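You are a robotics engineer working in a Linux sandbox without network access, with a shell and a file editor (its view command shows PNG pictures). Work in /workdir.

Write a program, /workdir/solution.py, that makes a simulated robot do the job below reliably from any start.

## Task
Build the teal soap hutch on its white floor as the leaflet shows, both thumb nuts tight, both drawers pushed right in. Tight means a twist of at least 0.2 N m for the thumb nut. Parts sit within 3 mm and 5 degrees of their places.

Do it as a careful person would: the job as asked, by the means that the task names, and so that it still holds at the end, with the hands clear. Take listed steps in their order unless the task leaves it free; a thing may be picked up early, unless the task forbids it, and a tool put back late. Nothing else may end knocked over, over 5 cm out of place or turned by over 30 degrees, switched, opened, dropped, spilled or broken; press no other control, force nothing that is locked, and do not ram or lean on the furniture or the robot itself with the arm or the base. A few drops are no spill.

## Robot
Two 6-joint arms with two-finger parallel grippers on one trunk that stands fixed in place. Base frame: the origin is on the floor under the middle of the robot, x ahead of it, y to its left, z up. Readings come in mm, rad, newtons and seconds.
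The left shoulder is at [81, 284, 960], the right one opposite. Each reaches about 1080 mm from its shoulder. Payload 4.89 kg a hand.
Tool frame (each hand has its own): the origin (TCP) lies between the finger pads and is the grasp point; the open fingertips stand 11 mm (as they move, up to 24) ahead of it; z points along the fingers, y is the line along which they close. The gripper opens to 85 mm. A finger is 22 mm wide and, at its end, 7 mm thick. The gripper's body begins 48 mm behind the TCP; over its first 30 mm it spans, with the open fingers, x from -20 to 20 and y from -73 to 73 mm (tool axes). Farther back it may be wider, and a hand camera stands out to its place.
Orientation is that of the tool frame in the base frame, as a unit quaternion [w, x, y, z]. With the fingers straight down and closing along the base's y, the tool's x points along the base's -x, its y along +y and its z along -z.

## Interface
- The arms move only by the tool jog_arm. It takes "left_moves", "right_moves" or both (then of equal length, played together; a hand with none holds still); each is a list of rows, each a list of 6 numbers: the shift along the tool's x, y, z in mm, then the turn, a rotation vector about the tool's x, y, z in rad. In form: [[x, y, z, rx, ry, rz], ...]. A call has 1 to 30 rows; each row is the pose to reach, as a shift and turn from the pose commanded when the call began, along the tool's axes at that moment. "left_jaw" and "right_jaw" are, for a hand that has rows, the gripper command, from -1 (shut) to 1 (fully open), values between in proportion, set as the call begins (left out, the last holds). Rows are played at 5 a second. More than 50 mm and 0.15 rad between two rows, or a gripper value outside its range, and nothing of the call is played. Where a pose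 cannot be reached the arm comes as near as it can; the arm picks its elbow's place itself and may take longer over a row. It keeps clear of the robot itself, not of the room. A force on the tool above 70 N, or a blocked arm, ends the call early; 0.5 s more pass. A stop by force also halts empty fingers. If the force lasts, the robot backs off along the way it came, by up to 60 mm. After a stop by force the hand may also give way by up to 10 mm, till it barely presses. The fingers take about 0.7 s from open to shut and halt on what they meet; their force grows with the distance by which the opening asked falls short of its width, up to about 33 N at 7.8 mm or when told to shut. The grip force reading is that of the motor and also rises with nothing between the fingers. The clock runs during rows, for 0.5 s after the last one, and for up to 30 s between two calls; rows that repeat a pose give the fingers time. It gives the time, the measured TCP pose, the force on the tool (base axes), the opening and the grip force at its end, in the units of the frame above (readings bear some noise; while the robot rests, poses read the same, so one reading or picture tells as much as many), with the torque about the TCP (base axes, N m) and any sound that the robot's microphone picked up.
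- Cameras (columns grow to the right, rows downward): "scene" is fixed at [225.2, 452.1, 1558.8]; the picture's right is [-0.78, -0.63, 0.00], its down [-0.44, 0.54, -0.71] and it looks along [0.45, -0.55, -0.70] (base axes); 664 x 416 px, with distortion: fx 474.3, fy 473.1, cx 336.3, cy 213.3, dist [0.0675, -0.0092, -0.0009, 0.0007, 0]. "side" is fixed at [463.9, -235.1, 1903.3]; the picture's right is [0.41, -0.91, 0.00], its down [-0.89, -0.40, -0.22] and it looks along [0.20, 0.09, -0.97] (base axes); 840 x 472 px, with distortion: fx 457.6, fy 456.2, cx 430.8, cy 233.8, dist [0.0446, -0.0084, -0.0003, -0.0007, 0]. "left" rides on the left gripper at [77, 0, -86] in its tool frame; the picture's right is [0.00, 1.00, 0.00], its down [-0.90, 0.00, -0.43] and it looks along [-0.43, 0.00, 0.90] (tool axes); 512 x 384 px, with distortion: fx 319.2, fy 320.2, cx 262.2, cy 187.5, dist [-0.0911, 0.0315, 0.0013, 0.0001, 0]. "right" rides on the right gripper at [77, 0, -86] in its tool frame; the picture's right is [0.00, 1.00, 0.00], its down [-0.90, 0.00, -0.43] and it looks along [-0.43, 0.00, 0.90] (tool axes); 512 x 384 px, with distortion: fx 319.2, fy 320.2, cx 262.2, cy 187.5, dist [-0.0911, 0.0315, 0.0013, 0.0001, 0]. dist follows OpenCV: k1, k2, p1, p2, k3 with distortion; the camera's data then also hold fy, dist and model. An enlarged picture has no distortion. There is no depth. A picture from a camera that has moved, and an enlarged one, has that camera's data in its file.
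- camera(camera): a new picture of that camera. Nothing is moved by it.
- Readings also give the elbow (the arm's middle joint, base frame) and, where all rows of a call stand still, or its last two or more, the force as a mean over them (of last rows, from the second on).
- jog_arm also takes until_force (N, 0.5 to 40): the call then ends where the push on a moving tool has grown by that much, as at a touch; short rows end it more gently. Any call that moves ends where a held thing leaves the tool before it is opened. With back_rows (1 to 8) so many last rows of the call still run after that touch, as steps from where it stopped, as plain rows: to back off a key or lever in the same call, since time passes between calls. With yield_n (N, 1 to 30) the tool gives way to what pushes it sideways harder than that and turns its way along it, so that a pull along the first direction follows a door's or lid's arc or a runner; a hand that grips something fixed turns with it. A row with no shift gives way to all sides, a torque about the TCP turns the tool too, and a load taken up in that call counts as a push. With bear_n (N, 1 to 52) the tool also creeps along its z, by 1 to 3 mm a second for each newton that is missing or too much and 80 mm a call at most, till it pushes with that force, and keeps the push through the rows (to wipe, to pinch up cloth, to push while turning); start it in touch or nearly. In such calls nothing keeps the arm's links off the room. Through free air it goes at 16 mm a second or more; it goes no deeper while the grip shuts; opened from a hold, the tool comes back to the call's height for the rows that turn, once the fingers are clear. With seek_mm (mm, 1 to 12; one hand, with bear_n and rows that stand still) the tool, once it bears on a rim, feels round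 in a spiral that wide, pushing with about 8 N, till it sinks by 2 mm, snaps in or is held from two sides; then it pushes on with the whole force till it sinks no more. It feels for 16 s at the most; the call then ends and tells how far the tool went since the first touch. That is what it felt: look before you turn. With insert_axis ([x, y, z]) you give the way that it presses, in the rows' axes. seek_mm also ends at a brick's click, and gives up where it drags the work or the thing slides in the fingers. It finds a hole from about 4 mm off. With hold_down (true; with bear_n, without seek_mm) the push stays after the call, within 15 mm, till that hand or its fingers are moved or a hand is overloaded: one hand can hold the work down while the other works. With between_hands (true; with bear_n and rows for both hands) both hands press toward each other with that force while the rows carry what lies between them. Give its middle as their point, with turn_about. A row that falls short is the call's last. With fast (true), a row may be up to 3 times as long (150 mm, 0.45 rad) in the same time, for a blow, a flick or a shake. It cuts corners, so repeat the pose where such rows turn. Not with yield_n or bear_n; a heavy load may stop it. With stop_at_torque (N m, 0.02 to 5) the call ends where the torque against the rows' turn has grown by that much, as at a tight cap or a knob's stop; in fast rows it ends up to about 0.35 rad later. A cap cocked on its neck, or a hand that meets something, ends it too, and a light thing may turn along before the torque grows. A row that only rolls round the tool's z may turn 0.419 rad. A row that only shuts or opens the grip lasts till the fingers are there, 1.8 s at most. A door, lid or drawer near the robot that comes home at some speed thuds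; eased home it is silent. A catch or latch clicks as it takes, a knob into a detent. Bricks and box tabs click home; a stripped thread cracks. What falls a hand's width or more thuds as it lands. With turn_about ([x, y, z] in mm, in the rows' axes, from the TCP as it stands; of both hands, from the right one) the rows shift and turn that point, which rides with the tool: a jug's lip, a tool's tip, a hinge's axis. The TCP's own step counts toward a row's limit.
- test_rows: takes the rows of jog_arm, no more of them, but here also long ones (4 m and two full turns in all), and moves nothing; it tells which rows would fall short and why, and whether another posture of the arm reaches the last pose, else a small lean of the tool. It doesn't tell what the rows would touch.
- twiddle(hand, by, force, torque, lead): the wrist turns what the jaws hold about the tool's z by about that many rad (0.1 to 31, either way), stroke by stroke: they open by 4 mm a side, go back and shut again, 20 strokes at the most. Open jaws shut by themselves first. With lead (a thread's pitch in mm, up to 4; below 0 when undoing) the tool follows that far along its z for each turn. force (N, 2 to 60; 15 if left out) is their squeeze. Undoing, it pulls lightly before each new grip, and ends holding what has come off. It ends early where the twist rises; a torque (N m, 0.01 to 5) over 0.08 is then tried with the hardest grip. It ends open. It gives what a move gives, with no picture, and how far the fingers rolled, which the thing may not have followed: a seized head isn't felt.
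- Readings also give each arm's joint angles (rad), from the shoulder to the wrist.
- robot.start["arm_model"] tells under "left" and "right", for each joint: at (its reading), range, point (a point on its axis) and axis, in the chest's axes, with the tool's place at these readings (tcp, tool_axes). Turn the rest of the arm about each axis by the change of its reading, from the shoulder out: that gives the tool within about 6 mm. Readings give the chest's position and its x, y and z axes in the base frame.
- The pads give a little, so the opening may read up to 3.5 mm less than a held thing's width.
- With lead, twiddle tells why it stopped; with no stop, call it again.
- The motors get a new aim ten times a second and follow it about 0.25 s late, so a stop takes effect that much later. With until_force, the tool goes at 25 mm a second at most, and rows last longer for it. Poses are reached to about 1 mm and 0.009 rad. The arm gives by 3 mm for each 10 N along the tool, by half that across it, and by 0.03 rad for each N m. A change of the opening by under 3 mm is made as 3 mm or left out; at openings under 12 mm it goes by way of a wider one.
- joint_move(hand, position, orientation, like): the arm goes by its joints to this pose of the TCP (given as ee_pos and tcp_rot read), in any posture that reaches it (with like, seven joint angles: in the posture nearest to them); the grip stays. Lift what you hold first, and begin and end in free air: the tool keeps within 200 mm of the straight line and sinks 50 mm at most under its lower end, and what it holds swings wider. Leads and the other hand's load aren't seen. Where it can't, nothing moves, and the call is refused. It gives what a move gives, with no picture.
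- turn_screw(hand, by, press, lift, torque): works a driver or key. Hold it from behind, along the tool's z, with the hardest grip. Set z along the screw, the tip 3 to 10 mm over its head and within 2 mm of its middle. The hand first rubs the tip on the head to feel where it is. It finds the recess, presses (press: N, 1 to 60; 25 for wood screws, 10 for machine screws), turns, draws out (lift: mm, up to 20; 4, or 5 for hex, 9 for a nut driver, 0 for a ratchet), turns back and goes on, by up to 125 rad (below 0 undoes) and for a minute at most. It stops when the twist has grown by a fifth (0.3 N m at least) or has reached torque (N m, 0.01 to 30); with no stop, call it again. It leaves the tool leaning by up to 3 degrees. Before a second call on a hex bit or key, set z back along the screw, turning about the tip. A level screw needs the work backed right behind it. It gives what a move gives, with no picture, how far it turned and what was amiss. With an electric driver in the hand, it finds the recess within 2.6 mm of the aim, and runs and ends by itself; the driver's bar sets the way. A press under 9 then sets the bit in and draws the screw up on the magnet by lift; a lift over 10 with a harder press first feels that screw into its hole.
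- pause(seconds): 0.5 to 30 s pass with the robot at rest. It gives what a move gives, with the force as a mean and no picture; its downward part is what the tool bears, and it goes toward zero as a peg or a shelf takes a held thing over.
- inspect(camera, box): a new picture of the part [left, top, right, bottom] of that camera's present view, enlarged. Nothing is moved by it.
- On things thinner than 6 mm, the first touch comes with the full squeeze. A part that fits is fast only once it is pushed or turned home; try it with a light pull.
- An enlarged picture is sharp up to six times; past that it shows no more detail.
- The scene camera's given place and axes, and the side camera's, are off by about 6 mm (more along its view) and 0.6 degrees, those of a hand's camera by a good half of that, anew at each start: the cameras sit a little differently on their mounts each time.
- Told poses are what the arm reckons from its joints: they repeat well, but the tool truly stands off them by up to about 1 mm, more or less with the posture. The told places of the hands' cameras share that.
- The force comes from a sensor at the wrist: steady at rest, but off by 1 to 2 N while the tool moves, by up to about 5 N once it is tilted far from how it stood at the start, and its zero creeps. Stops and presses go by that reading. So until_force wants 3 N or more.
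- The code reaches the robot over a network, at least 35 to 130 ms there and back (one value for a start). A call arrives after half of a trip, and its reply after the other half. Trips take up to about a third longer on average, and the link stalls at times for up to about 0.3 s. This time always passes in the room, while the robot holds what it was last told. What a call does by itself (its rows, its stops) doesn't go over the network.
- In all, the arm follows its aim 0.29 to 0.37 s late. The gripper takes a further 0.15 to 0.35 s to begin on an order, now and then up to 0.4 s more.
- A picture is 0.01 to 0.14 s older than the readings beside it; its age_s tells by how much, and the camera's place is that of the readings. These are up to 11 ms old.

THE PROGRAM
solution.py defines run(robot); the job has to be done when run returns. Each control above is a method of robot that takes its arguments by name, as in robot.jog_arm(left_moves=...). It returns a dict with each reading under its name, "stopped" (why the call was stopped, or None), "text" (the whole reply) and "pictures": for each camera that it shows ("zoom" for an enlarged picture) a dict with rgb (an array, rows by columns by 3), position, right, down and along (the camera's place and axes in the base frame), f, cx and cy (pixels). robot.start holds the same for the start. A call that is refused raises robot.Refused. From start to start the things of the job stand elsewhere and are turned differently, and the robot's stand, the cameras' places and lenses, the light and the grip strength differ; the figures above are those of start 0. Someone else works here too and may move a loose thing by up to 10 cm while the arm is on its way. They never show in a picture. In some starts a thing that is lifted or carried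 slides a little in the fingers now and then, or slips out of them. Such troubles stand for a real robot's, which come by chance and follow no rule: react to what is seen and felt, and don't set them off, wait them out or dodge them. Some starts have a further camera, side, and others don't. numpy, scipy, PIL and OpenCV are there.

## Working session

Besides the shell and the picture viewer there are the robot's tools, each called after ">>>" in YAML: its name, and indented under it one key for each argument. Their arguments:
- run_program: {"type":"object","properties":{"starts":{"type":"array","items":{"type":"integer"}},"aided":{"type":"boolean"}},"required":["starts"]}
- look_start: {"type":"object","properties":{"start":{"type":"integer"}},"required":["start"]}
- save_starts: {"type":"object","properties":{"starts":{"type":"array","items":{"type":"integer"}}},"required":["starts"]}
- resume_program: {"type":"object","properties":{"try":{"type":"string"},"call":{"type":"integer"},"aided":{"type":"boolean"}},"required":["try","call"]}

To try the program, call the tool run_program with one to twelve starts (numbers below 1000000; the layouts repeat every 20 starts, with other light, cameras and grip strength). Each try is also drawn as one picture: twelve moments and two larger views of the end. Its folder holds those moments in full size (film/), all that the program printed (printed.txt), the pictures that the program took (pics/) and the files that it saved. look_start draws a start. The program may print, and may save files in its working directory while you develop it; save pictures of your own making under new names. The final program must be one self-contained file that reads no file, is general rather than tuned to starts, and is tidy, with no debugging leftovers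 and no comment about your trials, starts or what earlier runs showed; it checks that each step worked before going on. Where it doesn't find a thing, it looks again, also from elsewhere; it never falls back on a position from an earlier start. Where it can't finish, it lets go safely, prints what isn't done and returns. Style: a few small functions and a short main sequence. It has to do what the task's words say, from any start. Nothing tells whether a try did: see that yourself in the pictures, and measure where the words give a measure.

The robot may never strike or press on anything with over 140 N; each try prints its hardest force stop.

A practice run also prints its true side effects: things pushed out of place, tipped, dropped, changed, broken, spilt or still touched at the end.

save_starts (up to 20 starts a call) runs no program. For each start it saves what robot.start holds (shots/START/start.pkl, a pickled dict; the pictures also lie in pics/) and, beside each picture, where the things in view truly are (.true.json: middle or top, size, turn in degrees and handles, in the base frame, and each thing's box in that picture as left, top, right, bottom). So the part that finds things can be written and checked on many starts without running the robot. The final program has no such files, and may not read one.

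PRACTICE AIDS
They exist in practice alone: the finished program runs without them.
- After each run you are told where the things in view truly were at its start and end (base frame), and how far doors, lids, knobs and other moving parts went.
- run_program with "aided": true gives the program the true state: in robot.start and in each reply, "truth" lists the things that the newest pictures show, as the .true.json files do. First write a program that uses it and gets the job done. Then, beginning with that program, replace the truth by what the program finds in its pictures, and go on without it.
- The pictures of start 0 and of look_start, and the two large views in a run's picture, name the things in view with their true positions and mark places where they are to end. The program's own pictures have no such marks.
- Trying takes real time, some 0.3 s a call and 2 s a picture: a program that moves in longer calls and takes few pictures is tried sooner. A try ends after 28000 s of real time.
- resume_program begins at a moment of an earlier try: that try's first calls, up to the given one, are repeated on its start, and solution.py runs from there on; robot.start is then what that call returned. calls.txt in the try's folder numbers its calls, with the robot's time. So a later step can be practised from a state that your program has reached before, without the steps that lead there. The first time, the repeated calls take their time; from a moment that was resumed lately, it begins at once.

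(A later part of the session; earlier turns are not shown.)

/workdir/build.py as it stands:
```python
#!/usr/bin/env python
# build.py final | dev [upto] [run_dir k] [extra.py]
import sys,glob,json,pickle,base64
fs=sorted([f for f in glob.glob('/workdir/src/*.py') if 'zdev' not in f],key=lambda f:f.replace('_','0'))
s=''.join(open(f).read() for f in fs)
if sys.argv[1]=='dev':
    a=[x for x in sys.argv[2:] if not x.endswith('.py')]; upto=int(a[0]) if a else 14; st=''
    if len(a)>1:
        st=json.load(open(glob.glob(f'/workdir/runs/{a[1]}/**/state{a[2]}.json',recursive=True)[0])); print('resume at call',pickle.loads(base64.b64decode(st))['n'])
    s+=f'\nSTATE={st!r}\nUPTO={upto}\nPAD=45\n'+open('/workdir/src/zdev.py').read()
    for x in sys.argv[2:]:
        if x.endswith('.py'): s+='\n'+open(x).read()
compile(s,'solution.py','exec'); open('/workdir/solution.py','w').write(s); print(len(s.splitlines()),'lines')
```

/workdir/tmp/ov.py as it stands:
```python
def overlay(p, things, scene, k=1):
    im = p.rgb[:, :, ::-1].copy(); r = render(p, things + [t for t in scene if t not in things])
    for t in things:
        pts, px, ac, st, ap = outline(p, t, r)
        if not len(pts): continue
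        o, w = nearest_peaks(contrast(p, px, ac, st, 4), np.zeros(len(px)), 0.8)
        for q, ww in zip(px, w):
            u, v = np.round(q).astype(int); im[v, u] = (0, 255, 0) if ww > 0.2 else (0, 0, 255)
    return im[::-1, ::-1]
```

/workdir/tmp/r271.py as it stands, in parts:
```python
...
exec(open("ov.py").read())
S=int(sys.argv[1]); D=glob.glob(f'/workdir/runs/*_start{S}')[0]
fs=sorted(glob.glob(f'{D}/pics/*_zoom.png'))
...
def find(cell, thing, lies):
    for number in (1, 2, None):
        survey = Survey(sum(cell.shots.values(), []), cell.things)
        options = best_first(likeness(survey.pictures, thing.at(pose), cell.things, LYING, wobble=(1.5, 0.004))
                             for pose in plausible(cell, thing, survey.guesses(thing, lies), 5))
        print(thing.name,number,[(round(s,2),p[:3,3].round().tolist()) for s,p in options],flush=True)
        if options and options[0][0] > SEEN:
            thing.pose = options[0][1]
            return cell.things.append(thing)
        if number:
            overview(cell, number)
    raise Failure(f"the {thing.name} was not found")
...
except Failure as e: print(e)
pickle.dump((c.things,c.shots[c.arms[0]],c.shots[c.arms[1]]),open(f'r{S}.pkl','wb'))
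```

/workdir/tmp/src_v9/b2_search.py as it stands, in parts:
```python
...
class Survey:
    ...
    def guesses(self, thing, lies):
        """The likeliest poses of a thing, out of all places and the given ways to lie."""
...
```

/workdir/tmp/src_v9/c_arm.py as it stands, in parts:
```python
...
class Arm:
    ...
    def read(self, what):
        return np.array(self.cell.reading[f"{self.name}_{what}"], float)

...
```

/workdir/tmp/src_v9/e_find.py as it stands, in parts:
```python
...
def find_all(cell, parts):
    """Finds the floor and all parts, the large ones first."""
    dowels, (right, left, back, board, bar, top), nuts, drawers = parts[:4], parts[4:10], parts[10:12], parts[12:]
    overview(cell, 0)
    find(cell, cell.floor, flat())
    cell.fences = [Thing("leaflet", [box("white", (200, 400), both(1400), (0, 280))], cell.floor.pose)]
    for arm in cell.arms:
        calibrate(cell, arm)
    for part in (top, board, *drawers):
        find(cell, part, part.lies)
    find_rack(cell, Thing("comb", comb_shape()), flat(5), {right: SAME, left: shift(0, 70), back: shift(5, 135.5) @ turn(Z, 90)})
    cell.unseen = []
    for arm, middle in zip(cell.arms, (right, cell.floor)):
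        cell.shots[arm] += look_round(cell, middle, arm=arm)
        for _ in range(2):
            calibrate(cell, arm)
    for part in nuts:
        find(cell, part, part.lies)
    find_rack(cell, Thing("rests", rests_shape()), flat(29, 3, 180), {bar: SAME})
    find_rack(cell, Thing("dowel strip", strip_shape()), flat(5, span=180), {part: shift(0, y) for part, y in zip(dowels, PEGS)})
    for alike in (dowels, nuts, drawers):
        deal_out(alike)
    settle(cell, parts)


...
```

>>> run_program:
  starts: [271]
  aided: true

```text
start 271: the program crashed; ended at 2 s after 1 calls; force stops 0; side effects: none; picture: runs/036_start271/film.png
truly, at the start (base frame, mm): hutch dowel middle [650.0, 329.0, 762.0], turned -90.0 degrees; hutch dowel middle [650.0, 293.0, 762.0], turned -90.0 degrees; hutch dowel middle [650.0, 257.0, 762.0], turned -90.0 degrees; hutch dowel middle [650.0, 221.0, 762.0], turned -90.0 degrees; left cheek middle [830.0, 266.0, 840.0], turned -90.0 degrees; right cheek middle [830.0, 204.0, 840.0], turned -90.0 degrees; back panel middle [835.0, 335.0, 826.0], turned 0.0 degrees; divided shelf middle [908.0, -396.0, 761.0], turned -88.0 degrees; token drawer middle [719.0, -326.0, 765.0], turned -96.0 degrees; token drawer middle [681.0, -542.0, 765.0], turned -96.0 degrees; gallery rod middle [845.0, 135.0, 769.0], turned 0.0 degrees; hutch roof middle [657.0, -85.0, 761.0], turned -91.0 degrees; thumb nut middle [645.0, 156.0, 748.0], turned 133.0 degrees; thumb nut middle [609.0, 223.0, 748.0], turned 116.0 degrees; hutch floor middle [850.0, -80.0, 755.0], turned -90.0 degrees
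truly, at the end (base frame, mm): hutch dowel middle [650.0, 329.0, 762.0], turned -90.0 degrees; hutch dowel middle [650.0, 293.0, 762.0], turned -90.0 degrees; hutch dowel middle [650.0, 257.0, 762.0], turned -90.0 degrees; hutch dowel middle [650.0, 221.0, 762.0], turned -90.0 degrees; left cheek middle [830.0, 266.0, 840.0], turned -90.0 degrees; right cheek middle [830.0, 204.0, 840.0], turned -90.0 degrees; back panel middle [835.0, 335.0, 826.0], turned 0.0 degrees; divided shelf middle [908.0, -396.0, 761.0], turned -88.0 degrees; token drawer middle [719.0, -326.0, 765.0], turned -96.0 degrees; token drawer middle [681.0, -542.0, 765.0], turned -96.0 degrees; gallery rod middle [845.0, 135.0, 769.0], turned 0.0 degrees; hutch roof middle [657.0, -85.0, 761.0], turned -91.0 degrees; thumb nut middle [645.0, 156.0, 748.0], turned 133.0 degrees; thumb nut middle [609.0, 223.0, 748.0], turned 116.0 degrees; hutch floor middle [850.0, -80.0, 755.0], turned -90.0 degrees
Traceback (most recent call last):
  File "solution.py", line 1977, in run
    try: find_all(cell,parts)
         ~~~~~~~~^^^^^^^^^^^^
  File "solution.py", line 1332, in find_all
    overview(cell, 0)
    ~~~~~~~~^^^^^^^^^
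  File "solution.py", line 1252, in overview
    arm.travel(shift(x, y, BENCH + 420) @ fingers_down(0, tilt), WIDE)
    ~~~~~~~~~~^^^^^^^^^^^^^^^^^^^^^^^^^^^^^^^^^^^^^^^^^^^^^^^^^^^^^^^^
  File "solution.py", line 989, in travel
    stopped = self.play(poses + [goal], opening) if poses else "no free way"
              ~~~~~~~~~^^^^^^^^^^^^^^^^^^^^^^^^^
  File "solution.py", line 924, in play
    stopped = self.call("jog_arm", **{f"{self.name}_moves": rows}, **options)
  File "solution.py", line 1847, in call_logged
    print(f"  #{R.n} t{self.cell.reading['t']:.0f} {self.name[0]} n{len(rows)} {fmt(np.array(rows[-1]) * DEG)} {ex or ''} -> {fmt(self.pose[:3, 3])} F{fmt(self.read('ft_force'))} T{fmt(self.read('ft_torque'), 2)} o{self.opening:.1f} g{float(self.read('gripper_force')):.0f} {(st or '')[:22] + (st or '')[28:75]} {' '.join(extra).replace('approached as far as the arm can', '')[:200]}")
                ^^^
AttributeError: 'NoneType' object has no attribute 'n'
```

```bash
cd /workdir; python build.py final; cat tmp/fA.py >> solution.py; python -m py_compile solution.py && echo ok
```

```text
1817 lines
ok
```

>>> run_program:
  starts: [271]
  aided: true

```text
start 271: the program ran to its end; ended at 128 s after 42 calls; force stops 0; side effects: none; picture: runs/037_start271/film.png
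truly, at the start (base frame, mm): hutch dowel middle [650.0, 329.0, 762.0], turned -90.0 degrees; hutch dowel middle [650.0, 293.0, 762.0], turned -90.0 degrees; hutch dowel middle [650.0, 257.0, 762.0], turned -90.0 degrees; hutch dowel middle [650.0, 221.0, 762.0], turned -90.0 degrees; left cheek middle [830.0, 266.0, 840.0], turned -90.0 degrees; right cheek middle [830.0, 204.0, 840.0], turned -90.0 degrees; back panel middle [835.0, 335.0, 826.0], turned 0.0 degrees; divided shelf middle [908.0, -396.0, 761.0], turned -88.0 degrees; token drawer middle [719.0, -326.0, 765.0], turned -96.0 degrees; token drawer middle [681.0, -542.0, 765.0], turned -96.0 degrees; gallery rod middle [845.0, 135.0, 769.0], turned 0.0 degrees; hutch roof middle [657.0, -85.0, 761.0], turned -91.0 degrees; thumb nut middle [645.0, 156.0, 748.0], turned 133.0 degrees; thumb nut middle [609.0, 223.0, 748.0], turned 116.0 degrees; hutch floor middle [850.0, -80.0, 755.0], turned -90.0 degrees
truly, at the end (base frame, mm): hutch dowel middle [650.0, 329.0, 762.0], turned -90.0 degrees; hutch dowel middle [650.0, 293.0, 762.0], turned -90.0 degrees; hutch dowel middle [650.0, 257.0, 762.0], turned -90.0 degrees; hutch dowel middle [650.0, 221.0, 762.0], turned -90.0 degrees; left cheek middle [830.0, 266.0, 840.0], turned -90.0 degrees; right cheek middle [830.0, 204.0, 840.0], turned -90.0 degrees; back panel middle [835.0, 335.0, 826.0], turned 0.0 degrees; divided shelf middle [908.0, -396.0, 761.0], turned -88.0 degrees; token drawer middle [719.0, -326.0, 765.0], turned -96.0 degrees; token drawer middle [681.0, -542.0, 765.0], turned -96.0 degrees; gallery rod middle [845.0, 135.0, 769.0], turned 0.0 degrees; hutch roof middle [657.0, -85.0, 761.0], turned -91.0 degrees; thumb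 nut middle [645.0, 156.0, 748.0], turned 133.0 degrees; thumb nut middle [609.0, 223.0, 748.0], turned 116.0 degrees
.0, 346.0, 740.0]), (0.22, [653.0, 205.0, 740.0]), (0.21, [655.0, 240.0, 740.0]), (0.21, [655.0, 276.0, 740.0]), (0.19, [653.0, 311.0, 740.0])]
 raw [[652.0, 204.0, 740.0], [656.0, 240.0, 740.0], [656.0, 348.0, 740.0], [656.0, 276.0, 740.0], [652.0, 312.0, 740.0], [956.0, 128.0, 740.0], [964.0, 164.0, 740.0], [620.0, 224.0, 740.0]]
 mounts [[-4.2725, -0.9943, -5.0906, 0.0063, -0.0, 0.0003], [1.186, 0.8559, 0.6408, -0.0017, 0.0027, 0.0028]] [('floor', [849.4, -80.8, 740.1]), ('roof', [657.0, -84.8, 739.9]), ('shelf', [907.4, -395.7, 739.9]), ('drawer', [689.2, -542.4, 740.0]), ('drawer', [727.2, -327.2, 740.1]), ('comb', [829.6, 199.2, 744.9]), ('right cheek', [829.8, 199.1, 744.9]), ('left cheek', [830.4, 270.3, 744.9]), ('back panel', [835.9, 335.7, 745.0]), ('thumb nut', [646.5, 156.6, 740.0])]
thumb nut 2 [(0.23, [655.0, 346.0, 740.0]), (0.21, [653.0, 205.0, 740.0]), (0.2, [654.0, 276.0, 740.0]), (0.18, [654.0, 239.0, 740.0]), (0.17, [652.0, 312.0, 740.0])]
 raw [[652.0, 204.0, 740.0], [652.0, 348.0, 740.0], [652.0, 240.0, 740.0], [652.0, 312.0, 740.0], [652.0, 276.0, 740.0], [620.0, 224.0, 740.0], [960.0, 120.0, 740.0], [960.0, 164.0, 740.0]]
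 mounts [[-4.2725, -0.9943, -5.0906, 0.0063, -0.0, 0.0003], [1.186, 0.8559, 0.6408, -0.0017, 0.0027, 0.0028]] [('floor', [849.4, -80.8, 740.1]), ('roof', [657.0, -84.8, 739.9]), ('shelf', [907.4, -395.7, 739.9]), ('drawer', [689.2, -542.4, 740.0]), ('drawer', [727.2, -327.2, 740.1]), ('comb', [829.6, 199.2, 744.9]), ('right cheek', [829.8, 199.1, 744.9]), ('left cheek', [830.4, 270.3, 744.9]), ('back panel', [835.9, 335.7, 745.0]), ('thumb nut', [646.5, 156.6, 740.0])]
thumb nut None [(0.24, [655.0, 345.0, 740.0]), (0.22, [654.0, 206.0, 740.0]), (0.21, [655.0, 276.0, 740.0]), (0.2, [654.0, 312.0, 740.0]), (0.2, [654.0, 240.0, 740.0])]
 raw [[652.0, 204.0, 740.0], [652.0, 348.0, 740.0], [652.0, 240.0, 740.0], [652.0, 312.0, 740.0], [652.0, 276.0, 740.0], [620.0, 224.0, 740.0], [960.0, 120.0, 740.0], [752.0, 148.0, 740.0]]
 mounts [[-4.2725, -0.9943, -5.0906, 0.0063, -0.0, 0.0003], [1.186, 0.8559, 0.6408, -0.0017, 0.0027, 0.0028]] [('floor', [849.4, -80.8, 740.1]), ('roof', [657.0, -84.8, 739.9]), ('shelf', [907.4, -395.7, 739.9]), ('drawer', [689.2, -542.4, 740.0]), ('drawer', [727.2, -327.2, 740.1]), ('comb', [829.6, 199.2, 744.9]), ('right cheek', [829.8, 199.1, 744.9]), ('left cheek', [830.4, 270.3, 744.9]), ('back panel', [835.9, 335.7, 745.0]), ('thumb nut', [646.5, 156.6, 740.0])]
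the thumb nut was not found
```

```bash
cd /workdir; nproc; python - <<'E'
p='src/e_find.py'; s=open(p).read()
old='''    for part in nuts:
        find(cell, part, part.lies)
'''
s=s.replace(old,'')
s=s.replace('''    for alike in (dowels, nuts, drawers):
''',old+'''    for alike in (dowels, nuts, drawers):
''')
s=s.replace('''    for number in (1, 2, None):
        survey''','''    for count, number in ((5, 1), (10, 2), (20, None)):
        survey''').replace("survey.guesses(thing, lies), 5))","survey.guesses(thing, lies), count))")
open(p,'w').write(s)
p='tmp/r271.py'; s=open(p).read()
s=s.replace("print(thing.name,number,[(round(s,2),p[:3,3].round().tolist()) for s,p in options],flush=True)",
"""raw=list(itertools.islice(survey.guesses(thing,lies),30)); rank=min([k for k,p in enumerate(raw) if np.linalg.norm(p[:2,3]-options[0][1][:2,3])<14]+[99])
        if thing.name in ('thumb nut','rests','dowel strip'): print(S,thing.name,number,'rank',rank,[(round(float(s),2),p[:2,3].round().tolist()) for s,p in options[:3]],flush=True)""")
s=s.replace("pickle.dump(","#pickle.dump(")
open(p,'w').write(s)
E
cd tmp; time (for s in 271 260 261 262 263 264 265 266 267 268 269 270; do echo $s; done | OMP_NUM_THREADS=1 xargs -P 4 -I{} python r271.py {} 2>&1 | sort -s -k1,1)
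```

```text
2
                ~~~~^^^^
         ~~~~~~~~^^^^^^^^^
    overview(cell, 0)
    picture = arm.snap()
    return load(next(it),self.mount)
    try: find_all(c,parts)
    ~~~~~~~~^^^^^^^^^
  File "/workdir/tmp/r271.py", line 31, in <module>
  File "/workdir/src/e_find.py", line 98, in find_all
  File "/workdir/src/e_find.py", line 20, in overview
  File "/workdir/tmp/r271.py", line 13, in snap
260 rests 1 rank 0 [(0.75, [844.0, 85.0]), (0.43, [863.0, 85.0]), (0.28, [810.0, 85.0])]
260 dowel strip 1 rank 0 [(0.91, [650.0, 225.0]), (0.9, [650.0, 225.0]), (0.51, [650.0, 258.0])]
260 thumb nut 1 rank 1 [(0.73, [684.0, 69.0]), (0.68, [702.0, 152.0]), (0.13, [739.0, 506.0])]
260 thumb nut 1 rank 0 [(0.68, [702.0, 152.0]), (0.13, [739.0, 506.0]), (0.08, [651.0, 27.0])]
261 rests 1 rank 0 [(0.73, [844.0, 84.0]), (0.4, [863.0, 84.0]), (0.3, [801.0, 84.0])]
261 dowel strip 1 rank 0 [(0.91, [650.0, 223.0]), (0.91, [651.0, 223.0]), (0.54, [651.0, 257.0])]
261 thumb nut 1 rank 0 [(0.74, [696.0, 145.0]), (0.65, [640.0, 77.0]), (0.13, [737.0, 503.0])]
261 thumb nut 1 rank 0 [(0.65, [640.0, 77.0]), (0.13, [737.0, 503.0]), (0.06, [696.0, -762.0])]
262 rests 1 rank 0 [(0.77, [844.0, 135.0]), (0.42, [862.0, 135.0]), (0.26, [784.0, 135.0])]
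262 dowel strip 1 rank 0 [(0.88, [650.0, 274.0]), (0.88, [650.0, 274.0]), (0.41, [650.0, 253.0])]
262 thumb nut 1 rank 0 [(0.8, [709.0, 238.0]), (0.79, [634.0, 114.0]), (0.18, [760.0, 69.0])]
262 thumb nut 1 rank 0 [(0.79, [634.0, 114.0]), (0.18, [760.0, 69.0]), (0.07, [699.0, 202.0])]
263 rests 1 rank 0 [(0.79, [845.0, 134.0]), (0.31, [872.0, 135.0]), (0.28, [810.0, 135.0])]
263 dowel strip 1 rank 0 [(0.91, [651.0, 273.0]), (0.91, [650.0, 273.0]), (0.44, [650.0, 241.0])]
263 thumb nut 1 rank 1 [(0.79, [647.0, 101.0]), (0.7, [696.0, 204.0]), (0.06, [698.0, 85.0])]
263 thumb nut 1 rank 0 [(0.7, [696.0, 204.0]), (0.13, [836.0, -269.0]), (0.06, [698.0, 85.0])]
264 rests 1 rank 0 [(0.68, [844.0, 84.0]), (0.32, [866.0, 85.0]), (0.27, [814.0, 84.0])]
264 dowel strip 1 rank 0 [(0.86, [650.0, 225.0]), (0.86, [650.0, 225.0]), (0.46, [650.0, 258.0])]
264 thumb nut 1 rank 0 [(0.72, [699.0, 187.0]), (0.67, [631.0, 82.0]), (0.11, [737.0, 503.0])]
264 thumb nut 1 rank 0 [(0.67, [631.0, 82.0]), (0.19, [852.0, -809.0]), (0.11, [737.0, 503.0])]
265 rests 1 rank 0 [(0.74, [844.0, -65.0]), (0.5, [645.0, -65.0]), (0.4, [862.0, -65.0])]
265 dowel strip 1 rank 0 [(0.75, [651.0, 75.0]), (0.74, [650.0, 74.0]), (0.51, [651.0, 109.0])]
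265 thumb nut 1 rank 0 [(0.64, [696.0, -11.0]), (0.63, [632.0, -55.0]), (0.12, [810.0, 399.0])]
265 thumb nut 1 rank 0 [(0.63, [632.0, -55.0]), (0.12, [810.0, 399.0]), (0.08, [739.0, 353.0])]
266 rests 1 rank 0 [(0.76, [845.0, 134.0]), (0.33, [870.0, 134.0]), (0.32, [737.0, 134.0])]
266 dowel strip 1 rank 0 [(0.92, [651.0, 274.0]), (0.5, [659.0, 273.0]), (0.41, [651.0, 253.0])]
266 thumb nut 1 rank 0 [(0.74, [632.0, 69.0]), (0.74, [639.0, 120.0]), (0.07, [837.0, -712.0])]
266 thumb nut 1 rank 0 [(0.74, [639.0, 120.0]), (0.07, [837.0, -712.0]), (0.07, [846.0, 380.0])]
267 rests 1 rank 0 [(0.77, [843.0, -64.0]), (0.42, [861.0, -64.0]), (0.32, [783.0, -63.0])]
267 dowel strip 1 rank 0 [(0.91, [649.0, 76.0]), (0.91, [649.0, 76.0]), (0.54, [649.0, 112.0])]
267 thumb nut 1 rank 0 [(0.67, [709.0, 13.0]), (0.64, [644.0, -45.0]), (0.13, [823.0, 404.0])]
267 thumb nut 1 rank 0 [(0.64, [644.0, -45.0]), (0.13, [823.0, 404.0]), (0.11, [801.0, 399.0])]
268 rests 1 rank 0 [(0.76, [844.0, 135.0]), (0.35, [829.0, 136.0]), (0.32, [870.0, 136.0])]
268 dowel strip 1 rank 0 [(0.84, [650.0, 275.0]), (0.84, [649.0, 275.0]), (0.4, [650.0, 254.0])]
268 thumb nut 1 rank 1 [(0.82, [632.0, 144.0]), (0.78, [702.0, 217.0]), (0.2, [850.0, -763.0])]
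268 thumb nut 1 rank 0 [(0.78, [702.0, 217.0]), (0.2, [850.0, -763.0]), (0.1, [884.0, -799.0])]
269 rests 1 rank 0 [(0.79, [842.0, 85.0]), (0.46, [642.0, 86.0]), (0.35, [863.0, 86.0])]
269 dowel strip 1 rank 0 [(0.86, [647.0, 225.0]), (0.46, [655.0, 224.0]), (0.42, [647.0, 271.0])]
269 thumb nut 1 rank 1 [(0.77, [644.0, 53.0]), (0.73, [690.0, 136.0]), (0.12, [668.0, 85.0])]
269 thumb nut 1 rank 0 [(0.73, [690.0, 136.0]), (0.12, [740.0, 503.0]), (0.12, [668.0, 83.0])]
270 rests 1 rank 0 [(0.78, [845.0, 134.0]), (0.41, [864.0, 134.0]), (0.32, [788.0, 134.0])]
270 dowel strip 1 rank 0 [(0.9, [651.0, 275.0]), (0.9, [651.0, 275.0]), (0.37, [651.0, 253.0])]
270 thumb nut 1 rank 1 [(0.81, [646.0, 127.0]), (0.75, [709.0, 219.0]), (0.23, [886.0, -793.0])]
270 thumb nut 1 rank 0 [(0.75, [709.0, 219.0]), (0.23, [886.0, -793.0]), (0.19, [907.0, -791.0])]
StopIteration
Traceback (most recent call last):
real	9m14.590s
user	17m51.941s
sys	0m3.453s
```

```bash
cd /workdir; cat src/f_build.py
```

```text
# ---------------------------------------------------------------- taking a part

def glance(cell, arm, part):
    """Measures with one picture where the part lies; tells whether it is still there."""
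    spread = np.sqrt(np.square([[2, 2, 0.3], [0.005, 0.005, 0.02]]) @ part.pose[:3, :3] ** 2).ravel()
    score, pose = likeness([arm.snap(part.points(), part.detail)], part, cell.others(part), spread, wobble=(0.1, 0.0003))
    if score > STILL_THERE:
        part.pose = pose
    return score > STILL_THERE


def grasp(arm, grip):
    """Shuts the fingers; tells whether the part is between them."""
    arm.jaws(0)
    return abs(arm.opening - grip.width + 1) < 3.5


def approach(cell, plan, part):
    """Leads the open fingers to their grip, after a look whether the part is still there."""
    arm, grip = plan.arm, plan.take @ plan.grip.pose
    arm.other.park()
    arm.travel(part.pose @ grip @ shift(z=-STAND_OFF), wider(plan.grip))
    if not glance(cell, arm, part):
        raise Trouble(f"the {part.name} is not where it was")
    arm.slide(part.pose @ grip @ shift(z=-48))
    arm.slide(part.pose @ grip, 5, until_force=8)


def take(cell, plan, part):
    arm = plan.arm
    approach(cell, plan, part)
    if not grasp(arm, plan.grip):
        arm.jaws(wider(plan.grip))
        raise Trouble(f"the fingers missed the {part.name}")
    part.pose = part.pose @ plan.take
    arm.load, arm.grip = part, inv(part.pose) @ arm.pose
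    for pose in [move @ arm.aim for move in way_out(part, plan.grip)]:
        arm.slide(pose, 10)


def drag(cell, plan, part):
    """Presses the open fingertips on a part that no grip gets at, and drags it to the goal."""
    arm = plan.arm
    approach(cell, plan, part)
    arm.play([arm.aim] * 8, bear_n=10)
    arm.slide(plan.goal.pose @ inv(part.pose) @ arm.aim, 3, bear_n=10)
    part.pose = plan.goal.pose
    draw_back(arm)


# ---------------------------------------------------------------- putting a part in

SNUG = np.array([1.5, 1.5, 1.5, 0.006, 0.006, 0.006])
NUDGES = [(0, 0), (0, 0), (0, 1), (0, -1), (1, 0), (-1, 0)]
PITCH = 1.0
TIGHT = 0.2  # N m


def observe(plan, part, along):
    """Takes the other hand's camera to the front or the side of the goal, whichever looks more nearly along a line."""
    arm, way = plan.arm, plan.way
    sight = max((X, -arm.other.side * Y), key=lambda sight: abs(sight @ along))
    arm.other.watch(surroundings(part, [part.pose, plan.goal.pose]), sight - 0.6 * Z,
                    keep_off=[pose @ arm.grip for pose in way.held + way.after])


def photograph(cell, plan, part, poses, thorough):
    """Pictures by both cameras of the part, which is in one of the poses, lined up with the hutch. To be thorough
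    the free camera takes more from a right angle, and close-ups of the goal's mouths."""
    points, free = surroundings(part, poses), plan.arm.other
    pictures = [plan.arm.snap(points, part.detail), free.snap(points, part.detail)]
    if thorough:
        mouths = [placed(plan.goal.pose, [mouth]) for mouth in plan.goal.mouths]
        pictures += map(free.snap, mouths)
        observe(plan, part, pictures[1].pose[:3, 0])
        pictures += [free.snap(points, part.detail), *map(free.snap, mouths)]
    fit(pictures, cell.things, {}, cell.hutch, wobble=(2, 0.003))
    return pictures


def measure(cell, plan, part, guesses, thorough=False):
    """Measures the part against the things that take it; tells whether it was seen.

    Guesses are poses with their spreads, the likeliest first; a long list is sifted by colour.
    """
    pictures = photograph(cell, plan, part, [pose for pose, _ in guesses], thorough)
    if len(guesses) > 20:
        guesses = sorted(guesses, key=lambda guess: -coverage(pictures, part.at(guess[0])))[:4]
    mates, options = [thing for thing in cell.hutch if thing.name in plan.goal.mates], []
    for pose, spread in guesses:
        score, pose = likeness(pictures, part.at(pose), cell.others(part), spread, mates, wobble=(0.7, 0.001))
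        options.append((score - 0.05 * bool(options), pose))
        if options[0][0] > 0.85:
            break
    score, part.pose = max(options, key=lambda option: option[0])
    return score > STILL_THERE


def loosened(arm):
    """Guesses for a load that sits as it did, or has slid down between the pads, or has swung round between them."""
    across, middle = np.abs(arm.grip[:3, 1]), placed(arm.pose, 14 * Z)
    moves = [shift(z=-3), shift(z=-15), *(turn_at(middle, arm.pose[:3, 1], angle) for angle in (-36, -24, -12, 12, 24, 36))]
    return [(arm.load.pose, SNUG), *((move @ arm.load.pose, np.r_[5 - 3.5 * across, 0.005 + 0.06 * across]) for move in moves)]


def dangling(arm, most):
    """Guesses for a cheek that hangs by its stud and has swung, and spun about the stud, by up to so many degrees."""
    pose, angles = arm.load.pose, range(-most, most + 1, 6)
    return [(turn_at(placed(pose, STUD), arm.pose[:3, 1], swing) @ pose @ turn_at(STUD, Z, spin), np.array([7, 7, 4, 0.05, 0.02, 0.06]))
            for swing in angles for spin in angles if abs(spin) < 45]


def hoist(cell, plan, part):
    """Lifts a fallen cheek by its stud, and finds how it hangs."""
    arm = plan.arm
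    take(cell, plan, part)
    for pose in plan.way.held:
        arm.slide(pose @ arm.grip, 6, until_force=15)
    observe(plan, part, arm.pose[:3, 1])
    if measure(cell, plan, part, dangling(arm, 102), thorough=True):
        arm.grip = inv(part.pose) @ arm.pose


def measure_grip(cell, plan, thorough=False):
    """Finds how the load sits in the fingers. Gives by how much that has changed, which is without end if it is not seen."""
    arm, part, before = plan.arm, plan.arm.load, plan.arm.load.pose
    few, many = (dangling(arm, 24), dangling(arm, 60)) if plan.grip.swivels else (loosened(arm)[:3], loosened(arm))
    if not (measure(cell, plan, part, few, thorough) or measure(cell, plan, part, many, not thorough)):
        part.pose = before
        return np.inf
    arm.grip = inv(part.pose) @ arm.pose
    return offset(part, before)


def line_up(cell, plan):
    """Holds the load right at the start of its way in; gives that way."""
    arm, change = plan.arm, measure_grip(cell, plan)
    point = placed(arm.grip @ inv(plan.grip.pose), plan.grip.point)
    way = best_way(cell, arm, arm.load, plan.grip._replace(pose=arm.grip, point=point), plan.goal, [plan.way.turn], SLACK)
    for _ in range(3):
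        if change + way.cost < np.inf:
            arm.slide(way.held[0] @ arm.grip, 8)
            change = measure_grip(cell, plan, thorough=True)
            if change < 3:
                return way
    raise Trouble(f"the {arm.load.name} does not sit right in the fingers")


def follow(arm, poses, finish):
    """Leads the load gently through the poses and finishes there; tells whether that worked, and backs out if not."""
    back = []
    for pose in poses:
        back.insert(0, arm.aim)
        stride = np.clip(apart(arm.load.pose, pose)[0] / 10, 1.2, 5)
        if arm.slide(pose @ arm.grip, stride, until_force=7) and offset(arm.load, pose) > 2.5:
            break
    else:
        if finish():
            return True
    for pose in back:
        arm.slide(pose, 8)
    return False


def put_in(cell, plan, part):
    arm = plan.arm
    arm.travel(READY @ plan.way.held[0] @ arm.grip)
    observe(plan, part, arm.pose[:3, 1])
    for nudge in NUDGES:
        way = line_up(cell, plan)
        if follow(arm, [shift(*nudge) @ pose for pose in way.held], lambda: way.finish(cell, plan, way)):
            return
        arm.slide(READY @ arm.aim, 8)
    raise Trouble(f"the {part.name} does not go in")


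# ---------------------------------------------------------------- the last touch for each kind of part

def release(plan, depth=14):
    """Lowers the load till it rests on something, and opens the fingers."""
    plan.arm.slide(shift(z=-depth) @ plan.arm.aim, 1.2, until_force=4)
    plan.arm.load = None
    plan.arm.jaws(wider(plan.grip))


def draw_back(arm):
    arm.slide(arm.aim @ shift(z=-40), 5, until_force=5)


def check(cell, plan, part):
    """Draws the hand back and measures where the part has ended, once more if that seems off its goal."""
    draw_back(plan.arm)
    for thorough in (False, True):
        seen = measure(cell, plan, part, [(plan.goal.pose, SNUG), (part.pose, 4 * SNUG)], thorough)
        if seen and offset(part, plan.goal.pose) < SEATED:
            break
    if not seen:
        raise Trouble(f"the {part.name} is not where it was put")
    return True


def set_down(cell, plan, way):
    part = plan.arm.load
    release(plan)
    return check(cell, plan, part)


def footing(cell, plan):
    """Measures the leaning panel and the cheeks, which give a little. Tells for each foot how far it is behind the front
    wall of its groove, in from the cheek's face, and below its top."""
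    part, cheeks, feet = plan.arm.load, [thing for thing in cell.hutch if thing.name in CHEEKS], []
    pictures = photograph(cell, plan, part, [part.pose], thorough=True)
    with imagined({cheek: cheek.pose for cheek in cheeks}):
        for scale in (2, 1):
            spreads = {part: scale * np.repeat([2, 0.015], 3), **dict.fromkeys(cheeks, np.array([0.7, 0.7, 0.05, 0.008, 0.001, 0.003]))}
            found = fit(pictures, cell.things, spreads, [cell.floor], wobble=(0.7, 0.001))[0]
        for cheek, side in zip(cheeks, (-1, 1)):
            corners = placed(inv(cheek.pose) @ part.pose, part.corners)
            x, y, z = min(corners, key=lambda corner: abs(corner[1]) + corner[2])
            feet.append((x - 70.5, side * y + 7.5, CHEEK_HEIGHT - z))
    plan.arm.grip = inv(part.pose) @ plan.arm.pose
    return np.array(feet) * (found[part] > SEEN)


def feet_in(cell, plan):
    """Tells whether both feet of the panel, though drawn forward, stay in their grooves; if so, eases that pull."""
    if not (footing(cell, plan) > (-1, 2, 1)).all():
        return False
    plan.arm.slide(shift(3, 0, -0.5) @ plan.arm.aim, 1.5)
    return True


def lower_in(cell, plan, way):
    return feet_in(cell, plan) and follow(plan.arm, way.after, lambda: set_down(cell, plan, way))


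def reach_under(cell, arm, part, poses):
    """Leads the open fingers under the panel, if they get there; gives the poses that let it down and draw them out."""
    if strain(arm, poses, poses, WIDE, cell.obstacles(part), SLACK) == np.inf or not arm.route(poses[0]):
        return []
    arm.travel(poses[0], WIDE)
    return poses[:1] if arm.slide(poses[1], 12) else poses[2:]


def stand_up(cell, plan, way):
    """Pushes the leaning panel upright, so that it slides down its grooves, on the other hand's fingers if they reach."""
    arm, part, home = plan.arm, plan.arm.load, plan.goal.pose
    if not feet_in(cell, plan):
        return False
    lowering = reach_under(cell, arm.other, part, way.helper)
    leaning, arm.load = arm.aim, None
    arm.jaws(wider(plan.grip) - 4)
    arm.slide(way.after[0] @ arm.grip, 4, opening=LOOSE)
    arm.slide(way.after[1] @ arm.grip, 3, until_force=5)
    for pose in lowering:
        arm.other.slide(pose, 5, until_force=10)
    part.pose = home
    observe(plan, part, X)
    measure(cell, plan, part, [(home, SNUG), (home @ shift(z=CHEEK_HEIGHT), 4 * SNUG)])
    if offset(part, home) < 50:
        return check(cell, plan, part)
    arm.slide(leaning, 3, until_force=5)
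    if not grasp(arm, plan.grip):
        raise Trouble("the back panel is stuck in its grooves")
    arm.load, part.pose = part, arm.pose @ inv(arm.grip)
    return False


def felt_twist(arm, centre):
    """The twist that the wrist feels about the upright line through the centre."""
    lever = (arm.pose[:3, 3] - centre) / 1000
    return arm.read("ft_torque")[2] + np.cross(lever, arm.read("ft_force"))[2]


def wind(plan, stroke, limit):
    """Turns the gripped nut by one stroke and lets go. Where the twist reaches the limit, the hand creeps on
    till that is ample or grows no more. Gives the twist that the nut then took."""
    arm, centre, twists = plan.arm, plan.goal.pose[:3, 3], []
    ample = felt_twist(arm, centre) + 2.3 * TIGHT
    if arm.play(stroke, stop_at_torque=limit):
        for count in range(14):
            arm.play([turn_at(centre, Z, -2.5) @ arm.aim] * 3)
            twists.append(felt_twist(arm, centre))
            if twists[-1] > ample or count - np.argmax(twists) > 3:
                break
    arm.jaws(wider(plan.grip))
    return np.mean(sorted(twists)[-2:]) - felt_twist(arm, centre) if twists else 0.0


def screw_on(cell, plan, way):
    """Turns the nut down stroke by stroke, slowly once it nears the roof, till it is tight.
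    The more strokes in a row say so, the less margin is kept for the sensor's noise."""
    def swing(start, end, step):
        return [way.after[0] @ turn(Z, -angle) @ arm.grip for angle in np.linspace(start, end, int(abs(end - start) / step) + 2)[1:]]

    arm, part = plan.arm, plan.arm.load
    arm.slide(shift(z=-6) @ arm.aim, 1, until_force=4)
    seen = measure_grip(cell, plan) < np.inf
    height = part.pose[2, 3] - plan.goal.pose[2, 3]
    if not seen or height > 8.2:
        return False
    span, lift, twists, arm.load = apart(way.after[0], way.after[-1])[1], shift(z=height - 1), [0.0], None
    while height > -7 and len(twists) < 90:
        if not grasp(arm, plan.grip):
            arm.jaws(wider(plan.grip))
            raise (Trouble if len(twists) < 4 else Failure)("the fingers missed the thumb nut")
        step, limit = (7.6, 2.2 * TIGHT) if height > 1.5 else (4.1, 1.25 * TIGHT)
        twists.append(wind(plan, [lift @ pose for pose in swing(0, span, step)], limit))
        if any(min(twists[-count:]) > TIGHT * (1 + count ** -2) for count in (1, 2, 3)):
            print(f"The thumb nut is tight: it took {twists[-1]:.2f} N m.")
            part.pose = plan.goal.pose
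            draw_back(arm)
            return True
        angle = apart(way.after[0] @ arm.grip, arm.aim)[1]
        height, lift = height - PITCH * angle / 360, SAME
        arm.play(swing(angle, 0, 7.6))
        arm.sync()
    raise Failure("the thumb nut does not get tight")


def push_home(cell, plan, way):
    """Lets the drawer go, half way in, and eases it home with the fingertips, one on each side of its knob."""
    arm, part, options = plan.arm, plan.arm.load, []
    release(plan)
    draw_back(arm)
    for grip in pinches([(-80, 0, 24)], 0, 26, range(30, 71, 10)):
        near = [shift(-18) @ part.pose @ grip.pose, shift(-8) @ plan.goal.pose @ grip.pose]
        options.append((strain(arm, near, near, wider(grip), cell.obstacles(part)) + 99 * (near[0][0, 2] < 0), near, grip))
    _, near, grip = min(options, key=lambda option: option[0])
    arm.travel(near[0] @ shift(z=-20), wider(grip))
    arm.slide(near[0], 10)
    arm.slide(near[1], 3, until_force=8)
    part.pose = plan.goal.pose
    for _ in range(3):
        touched = arm.slide(shift(16) @ arm.aim, 0.6, until_force=4)
        gap = part.distance(gripper(round(arm.opening)).at(arm.pose).points()).min()
        if touched and gap < 1.5:
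            draw_back(arm)
            return True
    raise Failure("the drawer does not go right in")


# ---------------------------------------------------------------- the job

def let_go(arm):
    """Sets the load down where it is, if there is one."""
    if arm.load:
        part, arm.load = arm.load, None
        arm.slide(shift(z=BENCH - 5 - part.points()[:, 2].min()) @ arm.aim, 3, until_force=4)
        part.pose = arm.pose @ inv(arm.grip)
        arm.jaws(min(arm.opening + 14, WIDE))


def handle(cell, part, next_plan):
    """Moves the part by one plan after another, starting afresh from wherever a mishap leaves it."""
    plan = origin = None
    for _ in range(10):
        holding = plan and plan.arm.load
        plan = way_down(cell, plan, part, origin) if holding else next_plan(cell, part)
        if plan is None:
            return
        try:
            if plan.way.finish in (drag, hoist):
                origin = part.pose
                plan.way.finish(cell, plan, part)
                continue
            if not holding:
                origin = part.pose @ plan.take
                take(cell, plan, part)
            put_in(cell, plan, part)
        except Trouble as trouble:
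            print(f"Trying again: {trouble}.")
            if holding or not plan.arm.load:
                let_go(plan.arm)
                draw_back(plan.arm)
                search(cell, part, origin)
    raise Failure(f"the {part.name} does not get to its place")


def stand_clear(arm):
    """Sets down what the hand may still hold, and takes the arm out of the way."""
    with contextlib.suppress(Failure):
        if arm.load:
            let_go(arm)
            draw_back(arm)
        arm.park()


def run(robot):
    cell = Cell(robot)
    parts = [*map(dowel, HOLES), cheek("right cheek", -1), cheek("left cheek", 1), panel(), shelf(), rod(), roof(),
             nut(-1), nut(1), drawer(1), drawer(-1)]
    try:
        find_all(cell, parts)
        handle(cell, parts[9], functools.partial(way_aside, built=parts[:9]))
        for part in parts:
            handle(cell, part, way_home)
            part.pose = part.home.pose
            cell.hutch.append(part)
    except Failure as failure:
        print(f"Stopped: {failure}. Not done:", ", ".join(part.name for part in parts if part not in cell.hutch))
    for arm in cell.arms:
        stand_clear(arm)
```

```bash
cd /workdir/tmp; sed -i "s#D=glob.glob(f'/workdir/runs/\*_start{S}')\[0\]#D=sorted(glob.glob(f'/workdir/runs/*_start{S}'))[-1]#" r271.py; OMP_NUM_THREADS=1 python r271.py 271; cd ..; python build.py final; cp solution.py tmp/final_v10.py; rm -rf tmp/src_v10; cp -r src tmp/src_v10; python -m pyflakes solution.py 2>&1 | head
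```

```text
271 rests 1 rank 0 [(0.76, [846.0, 135.0]), (0.42, [864.0, 135.0]), (0.3, [815.0, 135.0])]
271 dowel strip 1 rank 0 [(0.9, [652.0, 275.0]), (0.55, [653.0, 240.0]), (0.51, [660.0, 274.0])]
271 thumb nut 1 rank 0 [(0.76, [647.0, 157.0]), (0.61, [612.0, 223.0]), (0.11, [634.0, -263.0])]
271 thumb nut 1 rank 0 [(0.61, [612.0, 223.0]), (0.11, [634.0, -263.0]), (0.06, [696.0, -714.0])]
1817 lines
python3.13: No module named pyflakes
```

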